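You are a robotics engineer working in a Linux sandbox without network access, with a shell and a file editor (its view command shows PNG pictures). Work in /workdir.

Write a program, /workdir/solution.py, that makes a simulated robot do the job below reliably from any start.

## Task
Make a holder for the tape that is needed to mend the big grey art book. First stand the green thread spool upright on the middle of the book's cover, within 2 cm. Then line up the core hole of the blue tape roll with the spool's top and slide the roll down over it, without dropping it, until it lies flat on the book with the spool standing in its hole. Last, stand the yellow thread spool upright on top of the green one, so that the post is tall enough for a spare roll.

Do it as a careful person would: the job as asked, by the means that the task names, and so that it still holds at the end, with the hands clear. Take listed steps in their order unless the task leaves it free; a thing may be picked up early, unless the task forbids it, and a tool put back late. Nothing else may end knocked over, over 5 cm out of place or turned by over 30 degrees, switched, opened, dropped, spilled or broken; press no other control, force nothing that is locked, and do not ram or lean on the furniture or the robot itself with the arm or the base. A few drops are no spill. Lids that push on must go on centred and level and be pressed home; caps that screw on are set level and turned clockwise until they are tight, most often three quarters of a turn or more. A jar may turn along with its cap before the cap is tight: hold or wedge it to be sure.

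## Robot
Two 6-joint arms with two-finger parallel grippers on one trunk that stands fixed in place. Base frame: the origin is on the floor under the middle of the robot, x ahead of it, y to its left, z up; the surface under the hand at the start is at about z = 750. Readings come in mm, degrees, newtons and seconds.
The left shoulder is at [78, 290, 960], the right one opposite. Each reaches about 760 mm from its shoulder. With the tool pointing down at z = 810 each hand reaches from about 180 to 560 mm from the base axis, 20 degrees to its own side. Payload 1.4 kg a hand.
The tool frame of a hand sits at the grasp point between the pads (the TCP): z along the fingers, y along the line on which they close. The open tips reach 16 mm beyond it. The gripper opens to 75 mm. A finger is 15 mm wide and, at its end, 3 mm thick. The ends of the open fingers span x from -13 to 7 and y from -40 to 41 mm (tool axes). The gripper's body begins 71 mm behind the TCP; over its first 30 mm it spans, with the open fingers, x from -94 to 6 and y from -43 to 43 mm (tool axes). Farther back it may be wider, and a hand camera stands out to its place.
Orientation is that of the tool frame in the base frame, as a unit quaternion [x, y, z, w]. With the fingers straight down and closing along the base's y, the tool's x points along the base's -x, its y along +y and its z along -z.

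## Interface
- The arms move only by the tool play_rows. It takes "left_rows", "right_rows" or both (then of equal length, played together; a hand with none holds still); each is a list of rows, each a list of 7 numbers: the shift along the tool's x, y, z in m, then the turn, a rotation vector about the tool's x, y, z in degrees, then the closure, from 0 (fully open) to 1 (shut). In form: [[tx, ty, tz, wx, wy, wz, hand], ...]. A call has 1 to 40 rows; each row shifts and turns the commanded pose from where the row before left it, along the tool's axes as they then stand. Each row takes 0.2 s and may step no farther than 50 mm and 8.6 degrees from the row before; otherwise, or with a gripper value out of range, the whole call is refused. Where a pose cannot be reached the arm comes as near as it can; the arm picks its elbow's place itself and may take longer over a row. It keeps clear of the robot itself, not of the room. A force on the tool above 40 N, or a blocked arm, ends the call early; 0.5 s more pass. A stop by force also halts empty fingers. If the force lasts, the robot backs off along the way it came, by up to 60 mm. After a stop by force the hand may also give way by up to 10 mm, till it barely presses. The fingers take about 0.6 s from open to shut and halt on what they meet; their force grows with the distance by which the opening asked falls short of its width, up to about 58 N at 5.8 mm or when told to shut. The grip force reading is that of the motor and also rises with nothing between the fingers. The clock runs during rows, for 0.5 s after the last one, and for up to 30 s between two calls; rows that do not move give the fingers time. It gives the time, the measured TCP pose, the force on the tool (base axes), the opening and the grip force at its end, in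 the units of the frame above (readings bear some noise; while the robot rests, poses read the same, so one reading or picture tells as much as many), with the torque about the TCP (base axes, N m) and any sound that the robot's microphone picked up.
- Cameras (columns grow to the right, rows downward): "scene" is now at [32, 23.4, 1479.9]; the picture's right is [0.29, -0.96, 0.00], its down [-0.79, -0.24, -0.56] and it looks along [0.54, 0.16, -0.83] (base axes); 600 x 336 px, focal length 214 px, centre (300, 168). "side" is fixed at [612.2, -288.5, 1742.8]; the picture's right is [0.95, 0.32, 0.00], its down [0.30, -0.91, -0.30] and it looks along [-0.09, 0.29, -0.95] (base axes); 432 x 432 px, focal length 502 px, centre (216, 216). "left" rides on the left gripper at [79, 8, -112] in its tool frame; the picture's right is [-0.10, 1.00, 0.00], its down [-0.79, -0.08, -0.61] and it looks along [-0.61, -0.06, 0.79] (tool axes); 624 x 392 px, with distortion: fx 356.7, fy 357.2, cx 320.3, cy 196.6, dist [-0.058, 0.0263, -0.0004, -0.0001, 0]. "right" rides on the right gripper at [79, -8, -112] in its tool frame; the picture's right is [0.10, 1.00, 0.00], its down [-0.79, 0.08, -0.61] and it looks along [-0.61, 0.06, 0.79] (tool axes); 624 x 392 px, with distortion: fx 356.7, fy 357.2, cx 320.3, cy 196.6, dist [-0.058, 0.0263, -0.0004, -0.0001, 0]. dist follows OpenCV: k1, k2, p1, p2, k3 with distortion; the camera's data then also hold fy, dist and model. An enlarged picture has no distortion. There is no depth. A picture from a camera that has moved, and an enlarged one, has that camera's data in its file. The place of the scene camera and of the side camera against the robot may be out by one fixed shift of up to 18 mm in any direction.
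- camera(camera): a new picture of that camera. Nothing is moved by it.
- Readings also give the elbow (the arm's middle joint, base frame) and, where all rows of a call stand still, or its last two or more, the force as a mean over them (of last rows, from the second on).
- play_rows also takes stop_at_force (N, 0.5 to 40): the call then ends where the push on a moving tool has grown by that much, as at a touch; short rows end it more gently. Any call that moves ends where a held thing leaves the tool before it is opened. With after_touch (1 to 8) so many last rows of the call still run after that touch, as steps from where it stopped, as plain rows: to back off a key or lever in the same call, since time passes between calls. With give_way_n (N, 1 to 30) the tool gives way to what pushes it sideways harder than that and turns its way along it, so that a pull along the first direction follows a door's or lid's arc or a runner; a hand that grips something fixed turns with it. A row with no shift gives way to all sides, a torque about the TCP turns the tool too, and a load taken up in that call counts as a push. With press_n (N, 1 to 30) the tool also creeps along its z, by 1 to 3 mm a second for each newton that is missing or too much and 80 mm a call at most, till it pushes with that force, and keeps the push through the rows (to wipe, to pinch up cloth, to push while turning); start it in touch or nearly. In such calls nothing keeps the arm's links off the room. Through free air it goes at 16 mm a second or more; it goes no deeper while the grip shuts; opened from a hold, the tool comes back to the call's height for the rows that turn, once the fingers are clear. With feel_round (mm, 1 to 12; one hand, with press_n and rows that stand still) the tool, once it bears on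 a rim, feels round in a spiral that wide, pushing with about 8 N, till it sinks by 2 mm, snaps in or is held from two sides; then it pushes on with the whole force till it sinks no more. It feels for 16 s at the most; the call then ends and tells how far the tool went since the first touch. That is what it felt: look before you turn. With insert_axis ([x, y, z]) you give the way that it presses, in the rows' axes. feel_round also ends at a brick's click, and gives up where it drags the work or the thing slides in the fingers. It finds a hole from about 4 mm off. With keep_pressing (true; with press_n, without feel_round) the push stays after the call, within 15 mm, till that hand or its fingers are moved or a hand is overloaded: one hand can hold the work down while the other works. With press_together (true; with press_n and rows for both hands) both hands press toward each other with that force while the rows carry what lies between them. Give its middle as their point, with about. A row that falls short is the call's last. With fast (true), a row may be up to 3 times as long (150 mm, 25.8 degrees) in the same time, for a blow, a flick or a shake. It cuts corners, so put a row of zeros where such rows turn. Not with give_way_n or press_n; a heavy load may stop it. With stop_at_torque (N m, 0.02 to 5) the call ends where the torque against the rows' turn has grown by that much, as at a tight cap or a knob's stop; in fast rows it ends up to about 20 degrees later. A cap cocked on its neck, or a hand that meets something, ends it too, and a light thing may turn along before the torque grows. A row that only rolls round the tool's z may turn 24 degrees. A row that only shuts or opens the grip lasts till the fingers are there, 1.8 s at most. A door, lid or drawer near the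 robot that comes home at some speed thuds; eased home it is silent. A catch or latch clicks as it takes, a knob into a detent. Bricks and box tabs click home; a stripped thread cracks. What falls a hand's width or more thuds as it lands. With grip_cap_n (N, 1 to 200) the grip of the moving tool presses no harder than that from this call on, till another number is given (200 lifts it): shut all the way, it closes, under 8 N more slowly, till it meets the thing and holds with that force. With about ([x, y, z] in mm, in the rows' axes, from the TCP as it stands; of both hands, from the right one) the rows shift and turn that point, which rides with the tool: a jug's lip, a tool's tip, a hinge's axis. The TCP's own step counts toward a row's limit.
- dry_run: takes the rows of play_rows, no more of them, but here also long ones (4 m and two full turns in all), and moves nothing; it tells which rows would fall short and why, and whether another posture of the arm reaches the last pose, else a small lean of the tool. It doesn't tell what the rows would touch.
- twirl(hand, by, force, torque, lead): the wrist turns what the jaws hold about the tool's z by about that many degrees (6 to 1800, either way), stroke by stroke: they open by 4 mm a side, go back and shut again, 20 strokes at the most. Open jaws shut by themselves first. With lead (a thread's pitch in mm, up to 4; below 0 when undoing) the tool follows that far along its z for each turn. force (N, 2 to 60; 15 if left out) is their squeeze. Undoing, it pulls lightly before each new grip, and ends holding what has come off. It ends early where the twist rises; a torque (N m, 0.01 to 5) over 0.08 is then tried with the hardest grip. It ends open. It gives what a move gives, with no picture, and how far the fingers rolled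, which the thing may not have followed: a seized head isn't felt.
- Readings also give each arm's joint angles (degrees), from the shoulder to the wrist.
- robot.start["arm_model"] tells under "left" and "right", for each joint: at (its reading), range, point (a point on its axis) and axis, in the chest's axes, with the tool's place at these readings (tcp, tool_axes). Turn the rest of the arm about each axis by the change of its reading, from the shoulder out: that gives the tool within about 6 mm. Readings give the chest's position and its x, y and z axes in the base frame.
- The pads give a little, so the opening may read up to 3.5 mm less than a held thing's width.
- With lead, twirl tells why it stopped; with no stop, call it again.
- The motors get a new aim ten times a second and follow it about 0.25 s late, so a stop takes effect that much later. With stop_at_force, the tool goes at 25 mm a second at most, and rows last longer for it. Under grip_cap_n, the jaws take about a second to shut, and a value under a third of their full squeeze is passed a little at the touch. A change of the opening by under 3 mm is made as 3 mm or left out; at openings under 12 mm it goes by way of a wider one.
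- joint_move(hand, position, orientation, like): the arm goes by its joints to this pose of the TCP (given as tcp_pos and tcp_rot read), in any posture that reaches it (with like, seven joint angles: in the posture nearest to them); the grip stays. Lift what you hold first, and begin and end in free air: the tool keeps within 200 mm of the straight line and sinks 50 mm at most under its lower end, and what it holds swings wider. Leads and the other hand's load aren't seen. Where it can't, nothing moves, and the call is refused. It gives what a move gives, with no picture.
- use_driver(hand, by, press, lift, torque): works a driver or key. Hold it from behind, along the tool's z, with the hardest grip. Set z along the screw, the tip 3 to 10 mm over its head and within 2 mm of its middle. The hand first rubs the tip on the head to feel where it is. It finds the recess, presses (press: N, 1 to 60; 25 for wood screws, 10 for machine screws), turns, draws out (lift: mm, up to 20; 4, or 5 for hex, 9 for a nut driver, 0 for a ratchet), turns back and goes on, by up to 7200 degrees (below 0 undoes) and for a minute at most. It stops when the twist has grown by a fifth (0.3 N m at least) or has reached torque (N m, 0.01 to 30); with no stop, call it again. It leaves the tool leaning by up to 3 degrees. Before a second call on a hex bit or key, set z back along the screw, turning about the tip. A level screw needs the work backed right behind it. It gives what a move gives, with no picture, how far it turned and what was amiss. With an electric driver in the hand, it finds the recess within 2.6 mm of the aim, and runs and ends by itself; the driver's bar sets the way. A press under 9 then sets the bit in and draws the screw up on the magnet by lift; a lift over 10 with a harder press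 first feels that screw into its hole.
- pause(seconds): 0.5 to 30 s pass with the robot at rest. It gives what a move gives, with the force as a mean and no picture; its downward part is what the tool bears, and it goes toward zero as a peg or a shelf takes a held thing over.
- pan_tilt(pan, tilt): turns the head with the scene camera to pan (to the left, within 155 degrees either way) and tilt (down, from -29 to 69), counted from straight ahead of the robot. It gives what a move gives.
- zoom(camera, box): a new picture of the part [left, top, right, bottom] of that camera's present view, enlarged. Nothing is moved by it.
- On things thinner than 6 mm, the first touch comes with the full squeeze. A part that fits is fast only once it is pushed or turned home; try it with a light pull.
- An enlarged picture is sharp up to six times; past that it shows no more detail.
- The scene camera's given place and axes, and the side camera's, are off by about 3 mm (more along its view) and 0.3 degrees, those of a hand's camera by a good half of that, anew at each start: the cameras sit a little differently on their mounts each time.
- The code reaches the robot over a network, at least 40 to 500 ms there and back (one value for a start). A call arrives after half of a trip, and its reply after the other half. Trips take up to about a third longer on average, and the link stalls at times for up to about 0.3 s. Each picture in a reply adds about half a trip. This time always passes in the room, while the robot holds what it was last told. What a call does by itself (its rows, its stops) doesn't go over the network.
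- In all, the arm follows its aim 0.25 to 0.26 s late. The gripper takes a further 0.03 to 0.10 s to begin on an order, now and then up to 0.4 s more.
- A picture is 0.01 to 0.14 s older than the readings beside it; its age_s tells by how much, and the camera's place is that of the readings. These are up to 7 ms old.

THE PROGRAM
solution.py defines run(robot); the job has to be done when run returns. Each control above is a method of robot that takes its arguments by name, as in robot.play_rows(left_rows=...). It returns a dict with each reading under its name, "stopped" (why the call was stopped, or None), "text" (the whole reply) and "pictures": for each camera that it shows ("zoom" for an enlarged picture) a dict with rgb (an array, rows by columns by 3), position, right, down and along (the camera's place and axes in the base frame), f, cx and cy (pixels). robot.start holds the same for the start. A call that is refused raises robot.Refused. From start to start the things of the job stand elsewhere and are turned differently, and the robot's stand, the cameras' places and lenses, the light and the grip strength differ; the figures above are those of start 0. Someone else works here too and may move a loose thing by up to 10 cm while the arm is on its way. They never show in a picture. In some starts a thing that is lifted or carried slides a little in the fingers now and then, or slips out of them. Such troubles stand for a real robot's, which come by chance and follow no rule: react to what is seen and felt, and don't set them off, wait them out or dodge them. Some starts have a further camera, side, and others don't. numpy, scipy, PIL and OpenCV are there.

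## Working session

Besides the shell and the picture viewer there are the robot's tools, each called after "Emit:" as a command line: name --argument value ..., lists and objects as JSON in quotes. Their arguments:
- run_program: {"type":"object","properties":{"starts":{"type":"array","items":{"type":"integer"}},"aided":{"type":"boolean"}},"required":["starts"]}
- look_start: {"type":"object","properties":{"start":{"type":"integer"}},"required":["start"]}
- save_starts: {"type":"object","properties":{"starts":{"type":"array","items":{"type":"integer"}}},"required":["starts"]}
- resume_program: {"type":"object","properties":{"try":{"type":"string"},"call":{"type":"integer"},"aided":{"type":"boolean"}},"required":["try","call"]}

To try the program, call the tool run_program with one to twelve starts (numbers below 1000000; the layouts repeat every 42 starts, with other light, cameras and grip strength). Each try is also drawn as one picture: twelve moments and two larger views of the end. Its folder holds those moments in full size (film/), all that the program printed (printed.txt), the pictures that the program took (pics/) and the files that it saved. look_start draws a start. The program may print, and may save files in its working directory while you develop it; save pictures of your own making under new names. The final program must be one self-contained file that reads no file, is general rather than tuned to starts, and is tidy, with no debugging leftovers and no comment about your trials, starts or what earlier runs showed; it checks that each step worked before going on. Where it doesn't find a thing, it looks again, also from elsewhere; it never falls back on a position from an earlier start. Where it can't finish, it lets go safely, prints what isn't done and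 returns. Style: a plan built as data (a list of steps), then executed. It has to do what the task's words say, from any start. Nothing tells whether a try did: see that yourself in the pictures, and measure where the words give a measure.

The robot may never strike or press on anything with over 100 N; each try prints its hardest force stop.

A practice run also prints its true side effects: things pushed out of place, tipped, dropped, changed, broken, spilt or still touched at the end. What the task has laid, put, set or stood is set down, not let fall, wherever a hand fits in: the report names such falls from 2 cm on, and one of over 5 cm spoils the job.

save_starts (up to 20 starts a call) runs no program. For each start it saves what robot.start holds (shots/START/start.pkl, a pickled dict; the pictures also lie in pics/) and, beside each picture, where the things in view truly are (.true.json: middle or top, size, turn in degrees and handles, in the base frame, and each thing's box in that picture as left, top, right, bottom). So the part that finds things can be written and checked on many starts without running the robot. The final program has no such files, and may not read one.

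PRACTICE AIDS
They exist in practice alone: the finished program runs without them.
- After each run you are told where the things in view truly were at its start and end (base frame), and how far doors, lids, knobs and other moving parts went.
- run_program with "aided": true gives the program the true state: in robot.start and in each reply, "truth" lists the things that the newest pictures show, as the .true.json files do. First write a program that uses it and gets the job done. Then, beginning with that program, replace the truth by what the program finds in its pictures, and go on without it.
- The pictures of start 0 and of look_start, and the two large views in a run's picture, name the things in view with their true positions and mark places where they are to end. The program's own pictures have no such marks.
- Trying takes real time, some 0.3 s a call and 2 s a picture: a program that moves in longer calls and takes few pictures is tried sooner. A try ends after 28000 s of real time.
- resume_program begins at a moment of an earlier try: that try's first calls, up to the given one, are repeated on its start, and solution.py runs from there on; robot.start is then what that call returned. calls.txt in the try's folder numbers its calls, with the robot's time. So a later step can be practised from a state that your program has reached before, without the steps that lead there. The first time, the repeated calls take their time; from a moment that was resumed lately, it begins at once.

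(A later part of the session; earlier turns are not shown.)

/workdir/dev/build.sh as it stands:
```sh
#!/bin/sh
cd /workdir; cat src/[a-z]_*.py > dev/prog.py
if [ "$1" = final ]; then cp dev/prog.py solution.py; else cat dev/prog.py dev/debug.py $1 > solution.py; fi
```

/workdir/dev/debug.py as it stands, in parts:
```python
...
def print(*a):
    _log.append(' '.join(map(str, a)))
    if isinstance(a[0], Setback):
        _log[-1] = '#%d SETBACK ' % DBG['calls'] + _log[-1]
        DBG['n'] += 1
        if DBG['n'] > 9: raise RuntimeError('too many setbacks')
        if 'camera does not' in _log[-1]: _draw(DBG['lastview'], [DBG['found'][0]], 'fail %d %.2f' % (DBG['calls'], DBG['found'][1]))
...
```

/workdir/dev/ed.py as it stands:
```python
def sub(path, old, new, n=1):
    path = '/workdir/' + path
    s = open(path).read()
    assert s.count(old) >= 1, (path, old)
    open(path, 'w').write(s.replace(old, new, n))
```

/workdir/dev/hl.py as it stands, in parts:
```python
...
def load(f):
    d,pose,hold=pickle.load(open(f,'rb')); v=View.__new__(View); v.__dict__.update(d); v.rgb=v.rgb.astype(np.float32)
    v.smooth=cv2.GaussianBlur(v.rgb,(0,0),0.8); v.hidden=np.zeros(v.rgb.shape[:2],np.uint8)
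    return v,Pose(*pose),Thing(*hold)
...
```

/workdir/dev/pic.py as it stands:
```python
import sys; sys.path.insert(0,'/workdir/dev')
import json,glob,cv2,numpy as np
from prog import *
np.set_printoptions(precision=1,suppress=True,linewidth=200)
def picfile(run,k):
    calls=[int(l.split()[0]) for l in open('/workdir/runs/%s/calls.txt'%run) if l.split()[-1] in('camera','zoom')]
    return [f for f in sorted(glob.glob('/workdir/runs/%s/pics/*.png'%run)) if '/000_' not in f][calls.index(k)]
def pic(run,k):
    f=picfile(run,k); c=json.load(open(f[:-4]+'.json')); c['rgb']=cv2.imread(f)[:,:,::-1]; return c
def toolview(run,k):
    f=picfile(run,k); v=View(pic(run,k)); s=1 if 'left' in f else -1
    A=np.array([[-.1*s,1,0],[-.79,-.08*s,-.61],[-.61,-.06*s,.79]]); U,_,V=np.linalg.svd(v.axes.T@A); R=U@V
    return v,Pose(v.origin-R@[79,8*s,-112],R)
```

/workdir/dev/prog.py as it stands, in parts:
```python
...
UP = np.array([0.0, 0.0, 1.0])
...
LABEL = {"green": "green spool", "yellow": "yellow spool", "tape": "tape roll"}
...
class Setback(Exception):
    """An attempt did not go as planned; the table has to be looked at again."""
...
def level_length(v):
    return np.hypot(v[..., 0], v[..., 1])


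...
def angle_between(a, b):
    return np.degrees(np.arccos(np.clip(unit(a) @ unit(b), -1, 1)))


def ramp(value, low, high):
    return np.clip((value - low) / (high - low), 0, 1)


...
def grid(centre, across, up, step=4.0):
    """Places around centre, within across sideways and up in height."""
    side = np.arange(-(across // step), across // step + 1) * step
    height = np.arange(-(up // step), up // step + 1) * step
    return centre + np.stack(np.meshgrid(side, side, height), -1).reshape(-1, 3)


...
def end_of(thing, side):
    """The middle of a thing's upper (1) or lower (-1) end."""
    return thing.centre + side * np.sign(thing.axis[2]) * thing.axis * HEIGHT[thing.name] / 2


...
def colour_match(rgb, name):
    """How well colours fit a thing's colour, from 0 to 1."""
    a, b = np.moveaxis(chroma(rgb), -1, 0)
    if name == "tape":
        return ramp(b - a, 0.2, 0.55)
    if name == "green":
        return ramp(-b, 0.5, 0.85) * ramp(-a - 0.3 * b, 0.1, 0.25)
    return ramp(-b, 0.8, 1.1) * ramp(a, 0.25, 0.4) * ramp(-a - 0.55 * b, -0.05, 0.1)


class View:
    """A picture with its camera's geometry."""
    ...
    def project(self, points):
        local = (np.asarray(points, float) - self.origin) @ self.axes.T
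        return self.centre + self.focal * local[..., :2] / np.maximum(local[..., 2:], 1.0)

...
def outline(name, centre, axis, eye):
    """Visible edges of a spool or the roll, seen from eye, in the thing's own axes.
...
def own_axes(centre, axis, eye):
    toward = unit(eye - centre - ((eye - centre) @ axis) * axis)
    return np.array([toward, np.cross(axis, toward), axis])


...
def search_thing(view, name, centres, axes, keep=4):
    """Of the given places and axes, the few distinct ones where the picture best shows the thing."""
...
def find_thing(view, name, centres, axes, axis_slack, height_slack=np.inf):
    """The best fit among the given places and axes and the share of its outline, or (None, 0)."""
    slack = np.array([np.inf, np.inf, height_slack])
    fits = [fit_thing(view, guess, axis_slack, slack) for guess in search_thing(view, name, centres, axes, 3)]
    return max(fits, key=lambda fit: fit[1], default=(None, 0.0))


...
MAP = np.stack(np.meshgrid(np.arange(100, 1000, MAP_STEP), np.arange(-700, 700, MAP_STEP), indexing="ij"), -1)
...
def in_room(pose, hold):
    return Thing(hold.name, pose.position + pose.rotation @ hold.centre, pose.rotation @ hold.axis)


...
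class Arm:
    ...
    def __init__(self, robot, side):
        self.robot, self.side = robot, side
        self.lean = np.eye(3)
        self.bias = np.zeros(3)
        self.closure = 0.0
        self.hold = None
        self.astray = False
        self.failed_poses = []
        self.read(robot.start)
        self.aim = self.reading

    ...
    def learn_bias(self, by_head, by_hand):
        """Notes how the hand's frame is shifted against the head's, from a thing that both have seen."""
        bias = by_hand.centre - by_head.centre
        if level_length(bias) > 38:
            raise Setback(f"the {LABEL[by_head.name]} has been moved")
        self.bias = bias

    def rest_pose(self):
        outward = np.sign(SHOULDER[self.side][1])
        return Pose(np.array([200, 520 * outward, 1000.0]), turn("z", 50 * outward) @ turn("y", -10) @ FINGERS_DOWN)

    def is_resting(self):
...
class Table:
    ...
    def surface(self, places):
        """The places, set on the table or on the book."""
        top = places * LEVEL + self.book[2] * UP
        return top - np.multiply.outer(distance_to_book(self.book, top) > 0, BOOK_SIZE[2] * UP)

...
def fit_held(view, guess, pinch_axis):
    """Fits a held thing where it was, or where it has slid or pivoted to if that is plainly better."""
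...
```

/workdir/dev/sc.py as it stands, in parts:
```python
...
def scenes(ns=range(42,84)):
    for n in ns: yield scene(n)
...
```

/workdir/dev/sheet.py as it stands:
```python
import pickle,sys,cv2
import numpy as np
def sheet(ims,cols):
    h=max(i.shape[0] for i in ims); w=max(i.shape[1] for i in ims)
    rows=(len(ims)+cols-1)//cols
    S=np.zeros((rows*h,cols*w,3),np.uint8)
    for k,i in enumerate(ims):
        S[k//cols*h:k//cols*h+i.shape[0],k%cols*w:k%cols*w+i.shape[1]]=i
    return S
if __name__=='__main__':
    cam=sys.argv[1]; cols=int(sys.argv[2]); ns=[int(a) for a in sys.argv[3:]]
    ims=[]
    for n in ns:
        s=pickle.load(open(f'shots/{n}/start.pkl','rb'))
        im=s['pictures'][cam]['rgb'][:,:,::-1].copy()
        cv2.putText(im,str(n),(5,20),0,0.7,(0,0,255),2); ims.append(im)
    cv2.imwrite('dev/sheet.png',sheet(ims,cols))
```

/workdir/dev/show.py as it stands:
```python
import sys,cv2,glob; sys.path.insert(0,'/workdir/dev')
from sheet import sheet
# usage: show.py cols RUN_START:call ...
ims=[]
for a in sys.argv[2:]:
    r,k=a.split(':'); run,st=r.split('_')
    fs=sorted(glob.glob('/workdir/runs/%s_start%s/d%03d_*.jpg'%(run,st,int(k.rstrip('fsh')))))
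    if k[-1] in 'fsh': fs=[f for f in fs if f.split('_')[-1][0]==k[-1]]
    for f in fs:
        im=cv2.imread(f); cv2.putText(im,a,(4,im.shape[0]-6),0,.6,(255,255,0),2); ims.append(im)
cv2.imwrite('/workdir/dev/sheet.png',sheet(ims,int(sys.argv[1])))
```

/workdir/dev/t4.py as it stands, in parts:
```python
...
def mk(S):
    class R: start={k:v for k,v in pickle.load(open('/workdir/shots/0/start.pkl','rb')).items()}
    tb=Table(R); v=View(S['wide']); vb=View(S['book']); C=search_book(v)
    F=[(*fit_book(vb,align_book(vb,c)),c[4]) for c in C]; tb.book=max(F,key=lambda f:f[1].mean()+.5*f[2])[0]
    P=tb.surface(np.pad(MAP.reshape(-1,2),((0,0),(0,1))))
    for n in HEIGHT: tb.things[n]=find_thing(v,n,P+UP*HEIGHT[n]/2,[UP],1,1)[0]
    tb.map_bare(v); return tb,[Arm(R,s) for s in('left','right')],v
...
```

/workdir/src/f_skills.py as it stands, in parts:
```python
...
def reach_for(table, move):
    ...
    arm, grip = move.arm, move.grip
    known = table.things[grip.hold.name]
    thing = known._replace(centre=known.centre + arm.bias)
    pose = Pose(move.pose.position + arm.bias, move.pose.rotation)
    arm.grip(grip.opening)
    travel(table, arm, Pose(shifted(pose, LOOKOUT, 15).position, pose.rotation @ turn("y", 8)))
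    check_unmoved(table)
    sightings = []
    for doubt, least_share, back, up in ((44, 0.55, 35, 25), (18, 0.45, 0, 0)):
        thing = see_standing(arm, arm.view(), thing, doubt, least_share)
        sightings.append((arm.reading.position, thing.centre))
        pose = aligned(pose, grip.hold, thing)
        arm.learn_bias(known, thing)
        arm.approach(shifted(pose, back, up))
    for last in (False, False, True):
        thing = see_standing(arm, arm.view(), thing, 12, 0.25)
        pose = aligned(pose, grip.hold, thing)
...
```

View /workdir/dev/sheet.png

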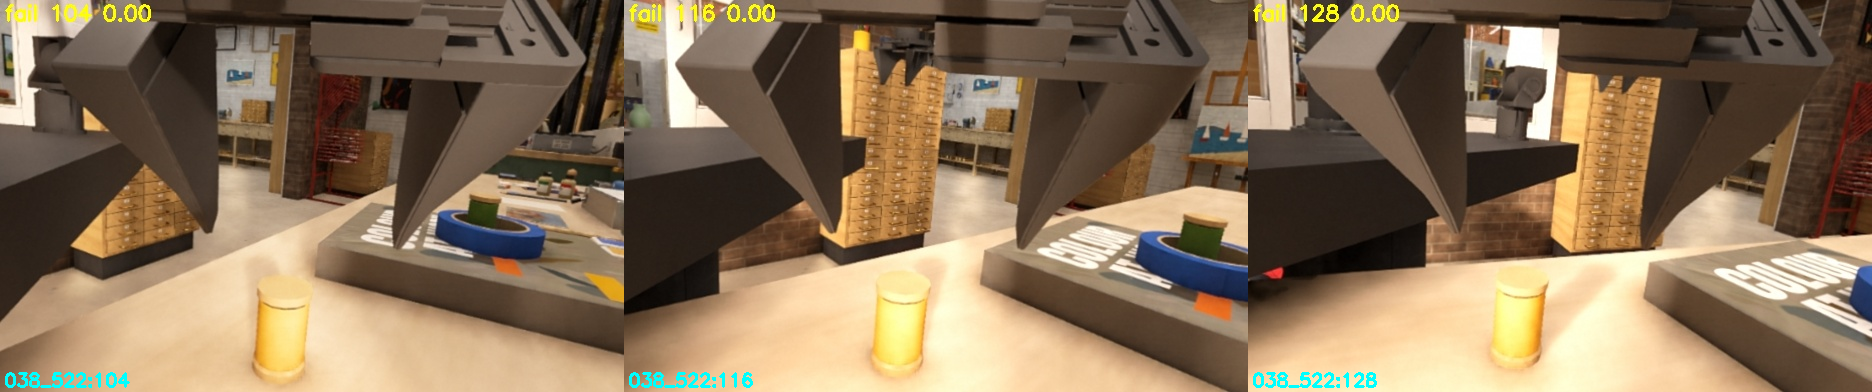

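```bash
cd /workdir/dev; cat > ov.py <<'EOF'
from pic import *
import sys
ims=[]
for k,(x,y) in ((104,(282,330)),(116,(274,325)),(128,(272,320))):
    v=View(pic('038_start522',k))
    x,y=624-x,392-y
    c=v.smooth[max(y-70,0):y+70,x-50:x+50]
    print(k)
    for dy in (-45,-30,-15,0,15,30,38,45):
        row=v.smooth[y+dy,x-36:x+37:8]
        print(dy,' '.join('%3d,%3d,%3d'%tuple(p) for p in row))
    m=colour_match(c,'yellow')
    c=np.pad(c,((140-len(c),0),(0,0),(0,0))); m=np.pad(m,((140-len(m),0),(0,0)))
    ims+= [c[::-1,::-1,::-1], np.dstack([m*255]*3)[::-1,::-1]]
cv2.imwrite('sheet.png',cv2.resize(np.hstack(ims).astype(np.uint8),None,fx=3,fy=3))
EOF
python3 ov.py
```

```text
104
-45 245,212,164 236,197,147 230,179,111 251,211,138 254,223,152 253,215,139 249,206,129 222,165, 92 219,175,127 229,190,143
-30 246,217,174 244,212,167 245,187, 71 254,221,118 254,221,117 254,217,107 254,204, 85 240,170, 44 212,160,102 224,187,140
-15 251,228,193 252,229,194 254,218,113 254,230,140 254,230,139 254,225,126 254,208, 90 242,173, 44 223,181,134 237,201,156
0 251,228,194 252,229,190 254,224,127 254,235,159 254,232,146 254,227,131 254,214,100 240,173, 45 232,196,151 243,211,165
15 248,225,189 252,222,168 254,231,143 254,234,156 254,232,148 254,225,128 254,211, 95 235,165, 40 226,189,143 243,213,168
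30 243,215,175 248,215,149 254,228,166 251,225,165 251,223,162 252,221,157 249,211,138 230,175, 95 230,196,156 246,220,182
38 240,209,167 247,214,147 245,212,144 245,211,144 245,211,144 246,211,145 243,208,142 238,196,129 230,198,159 244,217,179
45 228,192,148 244,212,151 245,211,143 245,211,143 245,212,144 245,211,144 244,208,141 242,205,139 228,195,155 244,216,176
116
-45 254,232,181 254,219,165 242,184,110 254,220,133 254,227,140 254,235,152 252,221,135 247,190,112 250,206,151 253,216,163
-30 254,240,194 254,222,173 253,195, 61 254,230,102 254,245,132 254,242,124 254,231,103 253,203, 69 229,181,129 250,208,157
-15 254,250,210 254,217,166 254,215, 79 254,243,129 254,251,147 254,249,143 254,240,120 254,209, 72 253,212,160 254,220,169
0 254,242,198 251,203,143 254,232,107 254,254,160 254,254,176 254,254,154 254,245,131 251,206, 74 254,221,169 254,225,173
15 254,232,188 245,182, 76 254,241,125 254,254,165 254,254,172 254,254,162 254,248,139 250,211, 92 254,229,180 254,226,178
30 249,210,162 254,218,134 254,243,168 254,242,172 253,243,176 254,252,188 254,245,173 250,216,135 254,234,190 254,233,188
38 248,209,164 254,235,162 254,234,162 254,234,162 254,233,162 254,233,162 254,231,159 250,214,141 254,234,189 254,230,185
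45 246,208,164 254,238,170 254,238,167 254,237,165 254,236,164 254,234,163 254,232,160 254,229,167 254,229,183 254,227,181
128
-45 254,243,197 254,237,186 254,218,166 231,170, 99 254,206,120 254,219,130 254,224,136 253,213,135 254,211,154 254,226,171
-30 254,252,212 252,218,171 218,155, 87 253,178, 46 254,223, 87 254,239,114 254,242,121 254,234,108 253,216,137 253,212,160
-15 251,213,167 238,197,152 208,127, 37 254,205, 63 254,243,120 254,249,135 254,252,143 254,246,128 253,217,156 254,218,167
0 249,210,163 246,205,158 232,145, 32 254,217, 78 254,246,131 254,254,161 254,254,162 254,250,136 254,227,175 254,224,174
15 244,202,153 247,204,155 250,170, 38 254,235,108 254,254,153 254,254,167 254,254,171 254,252,144 254,229,180 254,225,175
30 254,243,201 247,222,173 254,208,123 254,240,162 254,247,175 254,253,188 254,254,197 251,241,152 254,231,186 254,228,184
38 254,246,204 249,222,156 254,231,155 254,232,157 254,232,158 254,232,158 254,234,160 254,241,168 254,230,184 254,224,179
45 254,242,199 254,240,185 254,237,164 254,235,160 254,232,159 254,230,157 254,230,157 254,231,160 254,227,182 254,225,179
```

View /workdir/dev/sheet.png

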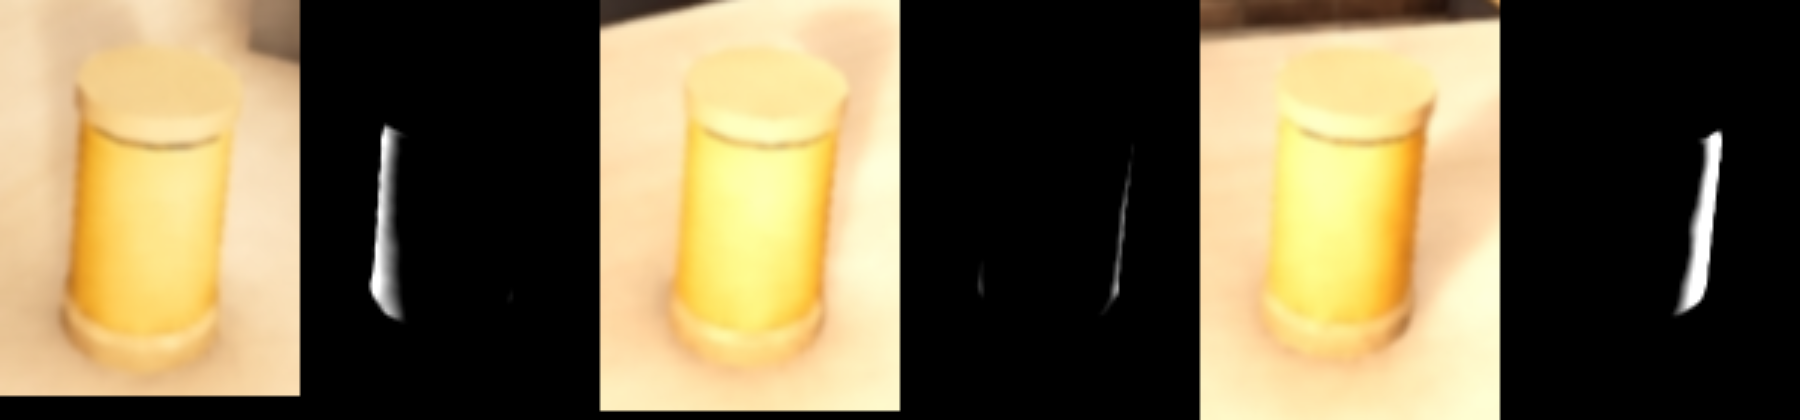

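```bash
cd /workdir/dev; cp prog.py prog_old.py; python3 - <<'EOF'
from ed import sub
sub('src/b_vision.py','''    return ramp(-b, 0.8, 1.1) * ramp(a, 0.25, 0.4) * ramp(-a - 0.55 * b, -0.05, 0.1)
''','''    washed_out = ramp(rgb[..., 0], 246, 253) * ramp(rgb[..., 1] - rgb[..., 2], 68, 86)
    return np.maximum(ramp(-b, 0.8, 1.1) * ramp(a, 0.25, 0.4) * ramp(-a - 0.55 * b, -0.05, 0.1), washed_out)
''')
sub('src/c_arm.py','''        """Notes how the hand's frame is shifted against the head's, from a thing that both have seen."""
        bias = by_hand.centre - by_head.centre
        if level_length(bias) > 38:
            raise Setback(f"the {LABEL[by_head.name]} has been moved")
        self.bias = bias
''','''        """Notes how the hand's frame is shifted against the head's, from a thing that both have seen.

        A large shift counts only if the last sighting bears it out.
        """
        bias, before = by_hand.centre - by_head.centre, self.last_shift
        self.last_shift = bias
        if level_length(bias) > 38 and level_length(bias - before) > 12:
            raise Setback(f"the {LABEL[by_head.name]} has been moved")
        self.bias = bias
''')
sub('src/c_arm.py','''        self.bias = np.zeros(3)
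''','''        self.bias = self.last_shift = np.zeros(3)
''')
EOF
cd ..; sh dev/build.sh; cd dev; cat > ov2.py <<'EOF'
from pic import *
import prog_old as O
ims=[]
for k,(x,y) in ((104,(282,330)),(116,(274,325)),(128,(272,320))):
    v=View(pic('038_start522',k))
    x,y=624-x,392-y
    ray=v.axes.T@np.append((np.array([x,y])-v.centre)/v.focal,1)
    c=v.origin+ray*(770-v.origin[2])/ray[2]
    t,s=find_thing(v,'yellow',grid(c+[8,-8,5],44,44,4),[UP],5)
    print(k,c,t,s)
    im=np.ascontiguousarray(v.rgb[...,::-1].astype(np.uint8))
    l,_,b,col=outline(t.name,t.centre,t.axis,v.origin)
    for px,py in v.project(t.centre+l@own_axes(t.centre,t.axis,v.origin)): cv2.circle(im,(int(px*4),int(py*4)),3,(0,0,255),-1,shift=2)
    cr=lambda a: np.pad(a,((70,70),(0,0),(0,0)))[y:y+140,x-50:x+50][::-1,::-1]
    ims+=[cr(im),cr(np.dstack([colour_match(v.smooth,'yellow')*255]*3))]
cv2.imwrite('sheet.png',cv2.resize(np.hstack(ims).astype(np.uint8),None,fx=3,fy=3))
EOF
python3 ov2.py; cat hl4.py | head -40; cat t4.py
```

```text
104 [ 305.1 -153.4  770. ] Thing(name='yellow', centre=array([ 306.4, -149.8,  769.6]), axis=array([0., 0., 1.])) 0.95
116 [ 301.1 -153.3  770. ] Thing(name='yellow', centre=array([ 302.2, -148.4,  769. ]), axis=array([0., 0., 1.])) 0.8166666666666667
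128 [ 298.6 -151.3  770. ] Thing(name='yellow', centre=array([ 298.7, -152.8,  774.1]), axis=array([0., 0., 1.])) 0.85
from hl import *
import prog
from multiprocessing import Pool
D=[(f,Thing(*t)) for f,t in pickle.load(open('held.pkl','rb'))]
CASES=((0,0),(0,6),(0,14),(10,0),(-10,0),(25,0),(-25,0),(15,8))
class A: pass
def one(a):
    f,t=a; row=[]
    for piv,slide in CASES:
        v,pose,_=load(f); T=in_room(pose,t); arm=A(); arm.pose=pose
        R=Rotation.from_rotvec(pose.rotation[:,1]*piv,degrees=True)
        g=Thing(T.name,pose.position+R.apply(T.centre-pose.position)+slide*UP,R.apply(T.axis)); arm.hold=in_tool(pose,g)
        try:
            see_held(arm,v); r=in_room(pose,arm.hold); row.append((angle_between(r.axis,T.axis),np.linalg.norm(end_of(r,-1)-end_of(T,-1))))
        except Setback: row.append((np.nan,np.nan))
    return row
if __name__=='__main__':
    D=D[::int(sys.argv[1])]
    with Pool(2) as p: R=np.array(p.map(one,D))
    for name in HEIGHT:
        m=np.array([t.name==name for f,t in D]); print(name,m.sum())
        for j,k in enumerate(CASES):
            print('  ',k,'tilt',np.nanpercentile(R[m,j,0],[50,90,100]),'foot',np.nanpercentile(R[m,j,1],[50,90,100]),'lost',np.isnan(R[m,j,0]).sum())
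from sc import *
from prog import *
import time
HEIGHT_ORDER=['green','tape','yellow']
def mk(S):
    class R: start={k:v for k,v in pickle.load(open('/workdir/shots/0/start.pkl','rb')).items()}
    tb=Table(R); v=View(S['wide']); vb=View(S['book']); C=search_book(v)
    F=[(*fit_book(vb,align_book(vb,c)),c[4]) for c in C]; tb.book=max(F,key=lambda f:f[1].mean()+.5*f[2])[0]
    P=tb.surface(np.pad(MAP.reshape(-1,2),((0,0),(0,1))))
    for n in HEIGHT: tb.things[n]=find_thing(v,n,P+UP*HEIGHT[n]/2,[UP],1,1)[0]
    tb.map_bare(v); return tb,[Arm(R,s) for s in('left','right')],v
def desc(ch,goal):
    where=ch.target
    if not np.isfinite(ch.cost): return 'NONE'
    R=ch.pose.rotation; a=ch.arm; L=a.heading(ch.pose.position).T@R
    return '%s%s%s c%.0f p%.0f d%.0f%s'%(where.name[0],'H' if ch.grip.opening==0 else '',a.side[0].upper(),ch.cost,np.degrees(np.arccos(-R[2,2])),posture(a.side,ch.pose)[0],'' if where is goal else '>')
if __name__=='__main__':
  ims=[]
  for S in scenes(map(int,sys.argv[1:]) if sys.argv[1:] else range(42,84)):
    tb,arms,v=mk(S); line='%d'%(S['n']-42); t0=time.time()
    col,_,_=map_view(v,tb.floor); im=col[...,::-1].astype(np.uint8).copy(); im[tb.bare>0,1]//=2
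    for n in('green','tape','yellow'):
        goal=resting_on(n,tb.book[:3]+UP*54*(n=='yellow'))
        for k in range(5):
            ch=next_move(tb,arms,n,goal,list(HEIGHT_ORDER[HEIGHT_ORDER.index(n)+1:])); where=ch.target; line+=(' | ' if k==0 else ' ')+desc(ch,goal)
            if where is None: break
            tb.things[where.name]=where
            if where is goal: break
            u=(where.centre[:2]-MAP[0,0])/4; cv2.circle(im,(int(u[1]),int(u[0])),int(RADIUS[where.name]/4),(255,255,255),1)
    print(line,'%.0fs'%(time.time()-t0)); ims.append(np.ascontiguousarray(im[::-1,::-1][:-20,45:-45]))
  cv2.imwrite('sheet.png',sheet(ims,6))
```

View /workdir/dev/sheet.png

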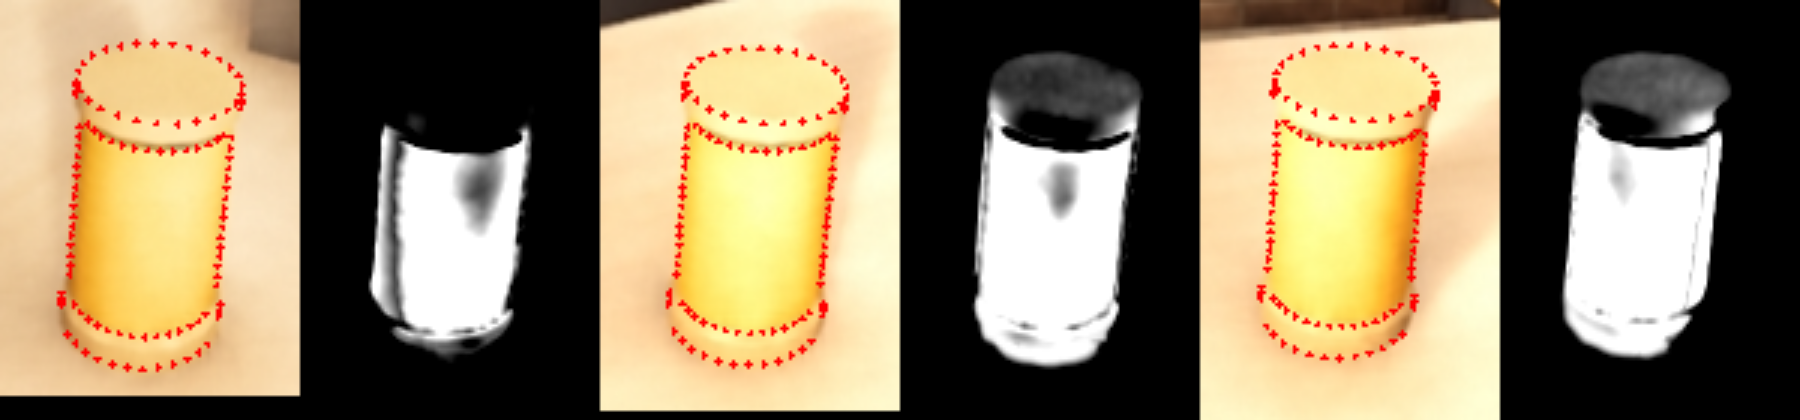

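```bash
cd /workdir/dev; cat hl.py | head -30; cat > ov3.py <<'EOF'
from hl import *
import prog, prog_old as O
from multiprocessing import Pool
new=prog.colour_match
def one(f):
    v,pose,hold=load(f)
    if hold.name!='yellow': return None
    if np.abs(new(v.smooth,'yellow')-O.colour_match(v.smooth,'yellow')).max()<.2: return (f,0,0,0,0)
    g=in_room(pose,hold); out=[]
    for cm in (O.colour_match,new):
        prog.colour_match=cm; out.append(fit_held(v,g,pose.rotation[:,1]))
    (a,sa),(b,sb)=out
    return f,np.linalg.norm(end_of(a,-1)-end_of(b,-1)),angle_between(a.axis,b.axis),sa,sb
if __name__=='__main__':
    fs=sorted(glob.glob('/workdir/runs/0[23][0-9]_*/h*.pkl'))
    with Pool(2) as p: R=[r for r in p.map(one,fs) if r]
    print(len(R),sum(r[3]>0 for r in R))
    for r in sorted(R,key=lambda r:-r[1])[:12]: print(r[0][14:],np.round(r[1:],2).tolist())
EOF
time python3 ov3.py
cd ..; for n in green tape yellow; do echo $n; grep -H " see $n" runs/0{29,30,38}_*/dbg.txt | awk '{print $5, $1, $2}' | sort | head -5; done
```

```text
import glob,pickle,os,sys
from prog import *
np.set_printoptions(precision=1,suppress=True,linewidth=200)
def load(f):
    d,pose,hold=pickle.load(open(f,'rb')); v=View.__new__(View); v.__dict__.update(d); v.rgb=v.rgb.astype(np.float32)
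    v.smooth=cv2.GaussianBlur(v.rgb,(0,0),0.8); v.hidden=np.zeros(v.rgb.shape[:2],np.uint8)
    return v,Pose(*pose),Thing(*hold)
def draw(v,things,text='',scale=3,box=None):
    im=cv2.resize(v.rgb[...,::-1].clip(0,255).astype(np.uint8),None,fx=scale,fy=scale,interpolation=cv2.INTER_CUBIC)
    for t,c in zip(things,[(0,0,255),(255,0,0),(255,0,255)]):
        l,_,b,col=outline(t.name,t.centre,t.axis,v.origin)
        for x,y in v.project(t.centre+l@own_axes(t.centre,t.axis,v.origin)):
            cv2.circle(im,(int(((x+.5)*scale-.5)*4),int(((y+.5)*scale-.5)*4)),6,c,-1,shift=2)
    c=v.project(things[0].centre)*scale; h=box or 100*scale
    im=cv2.getRectSubPix(im,(int(1.4*h),2*h),tuple(map(float,c)))
    im=np.ascontiguousarray(im[::-1,::-1]); cv2.putText(im,text,(5,20),0,.7,(0,255,255),2); return im
def sheet(ims,cols):
    ims=ims+[ims[0]*0]*(-len(ims)%cols)
    cv2.imwrite('/workdir/dev/sheet.png',np.vstack([np.hstack(ims[i:i+cols]) for i in range(0,len(ims),cols)]))
if __name__=='__main__':
    ims=[]
    for a in sys.argv[1:]:
        n,k=a.split(':'); v,pose,hold=load(glob.glob('/workdir/runs/*_start%s/h%03d.pkl'%(n,int(k)))[-1])
        t,s=fit_thing(v,in_room(pose,hold),2); ims.append(draw(v,[t],'%s %.2f'%(a,s)))
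    sheet(ims,4)
426 34
026_start193/h178.pkl [0, 0, 0, 0]
026_start193/h181.pkl [0, 0, 0, 0]
026_start193/h208.pkl [0, 0, 0, 0]
026_start193/h211.pkl [0.0, 0.0, 0.87, 0.87]
026_start193/h213.pkl [0, 0, 0, 0]
026_start193/h216.pkl [0, 0, 0, 0]
026_start193/h218.pkl [0.0, 0.0, 0.63, 0.63]
026_start193/h223.pkl [0, 0, 0, 0]
026_start195/h111.pkl [0, 0, 0, 0]
026_start195/h114.pkl [0, 0, 0, 0]
026_start195/h116.pkl [0, 0, 0, 0]
026_start195/h118.pkl [0, 0, 0, 0]
green
s0.47 runs/030_start10007/dbg.txt: #30
s0.48 runs/029_start316/dbg.txt: #16
s0.50 runs/029_start316/dbg.txt: #32
s0.57 runs/038_start564/dbg.txt: #14
s0.65 runs/029_start316/dbg.txt: #30
tape
s0.36 runs/029_start317/dbg.txt: #138
s0.39 runs/029_start297/dbg.txt: #157
s0.41 runs/029_start333/dbg.txt: #82
s0.42 runs/030_start654322/dbg.txt: #56
s0.45 runs/030_start104729/dbg.txt: #112
yellow
s0.77 runs/029_start297/dbg.txt: #195
s0.80 runs/029_start317/dbg.txt: #203
s0.82 runs/029_start317/dbg.txt: #205
s0.87 runs/029_start297/dbg.txt: #81
s0.87 runs/029_start303/dbg.txt: #113
real	0m16.579s
user	0m25.013s
sys	0m3.973s
```

```bash
cd /workdir/dev; cat sc.py | head -20; cat > ov4.py <<'EOF'
from sc import *
from prog import *
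import prog, prog_old as O
new=prog.colour_match
for S in scenes(range(42,84)):
    v=View(S['wide']); d=new(v.smooth,'yellow')-O.colour_match(v.smooth,'yellow')
    if (d>.3).sum()>0: print(S['n'],(d>.3).sum(),(O.colour_match(v.smooth,'yellow')>.3).sum())
EOF
python3 ov4.py
```

```text
import sys; sys.path.insert(0,'/workdir/dev')
import glob,pickle,numpy as np,cv2
from sheet import sheet
np.set_printoptions(precision=1,suppress=True,linewidth=200)
def scene(n):
    f=[g for g in glob.glob('/workdir/runs/*_start%d/log.pkl'%n) if 9<=int(g.split('/')[-2][:3])<=12][0]
    S={'n':n,'spools':[]}
    for tag,cmd,r in pickle.load(open(f,'rb')):
        if tag=='scene':
            S['scene']=r['pictures']['scene']; S['truth']=r['truth']
        elif tag in('wide','book','masking tape'): S[tag]=r['pictures']['zoom']
        elif tag=='thread spool': S['spools'].append(r['pictures']['zoom'])
    S['T']=lambda name:[t for t in S['truth'] if t['name']==name]
    return S
def scenes(ns=range(42,84)):
    for n in ns: yield scene(n)
def bgr(p): return np.ascontiguousarray(p['rgb'][:,:,::-1])
45 170 1077
52 936 2992
```

```bash
cd /workdir/dev; cat > ov5.py <<'EOF'
from t4 import *
import prog, prog_old as O
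new=prog.colour_match
for S in scenes((45,52)):
    for cm in (O.colour_match,new):
        prog.colour_match=cm
        tb,arms,v=mk(S); P=tb.surface(np.pad(MAP.reshape(-1,2),((0,0),(0,1))))
        print(S['n'],tb.things['yellow'].centre,[ (t.centre) for t in search_thing(v,'yellow',P+27*UP,[UP],3)])
EOF
python3 ov5.py; cd ..; python3 dev/show.py 3 029_316:16 029_316:32s 030_10007:30s 038_564:14 029_317:138s 029_297:195s
```

```text
45 [517.3 -92.9 778. ] [array([516., -92., 778.]), array([868., 420., 778.]), array([752., 120., 814.])]
45 [516.9 -92.8 778. ] [array([516., -92., 778.]), array([868., 420., 778.]), array([752., 120., 814.])]
52 [ 368.3 -202.   783.5] [array([ 368. , -200. ,  783.5]), array([820. , 268. , 783.5]), array([820. , 284. , 783.5])]
52 [ 368.2 -202.   783.5] [array([ 368. , -200. ,  783.5]), array([668. , 428. , 783.5]), array([284. , 152. , 819.5])]
```

View /workdir/dev/sheet.png

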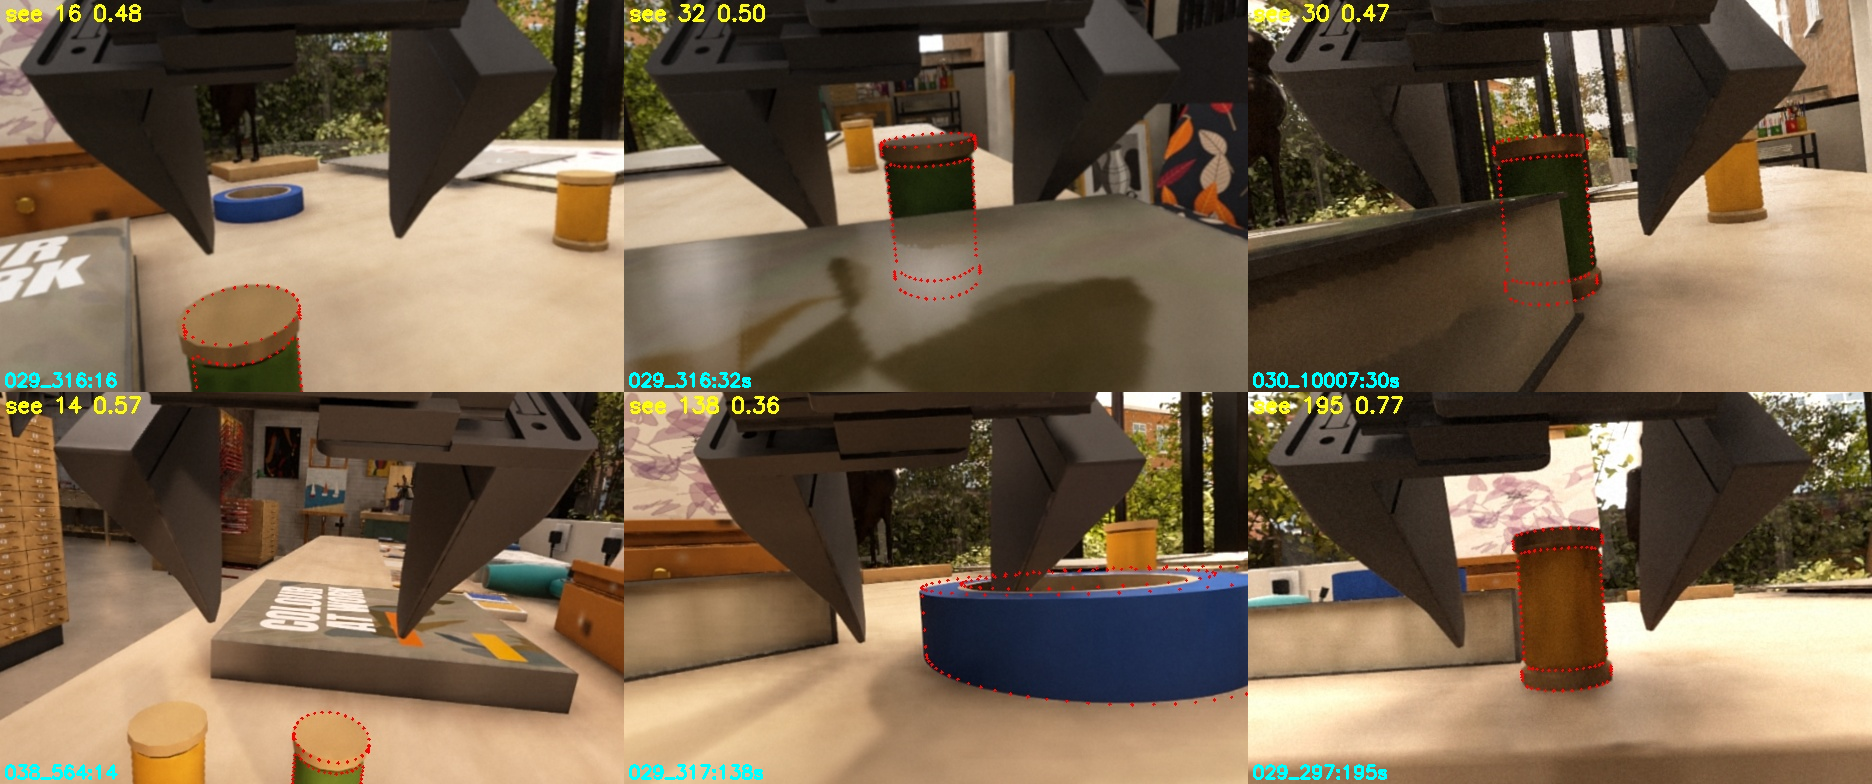

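```bash
cd /workdir/dev; python3 - <<'EOF'
from ed import sub
sub('src/f_skills.py','((44, 0.55, 35, 25), (18, 0.45, 0, 0))','((52, 0.55, 35, 25), (18, 0.45, 0, 0))')
EOF
cd ..; sh dev/build.sh; python3 -c "import solution"
```

```text
(no output)
```

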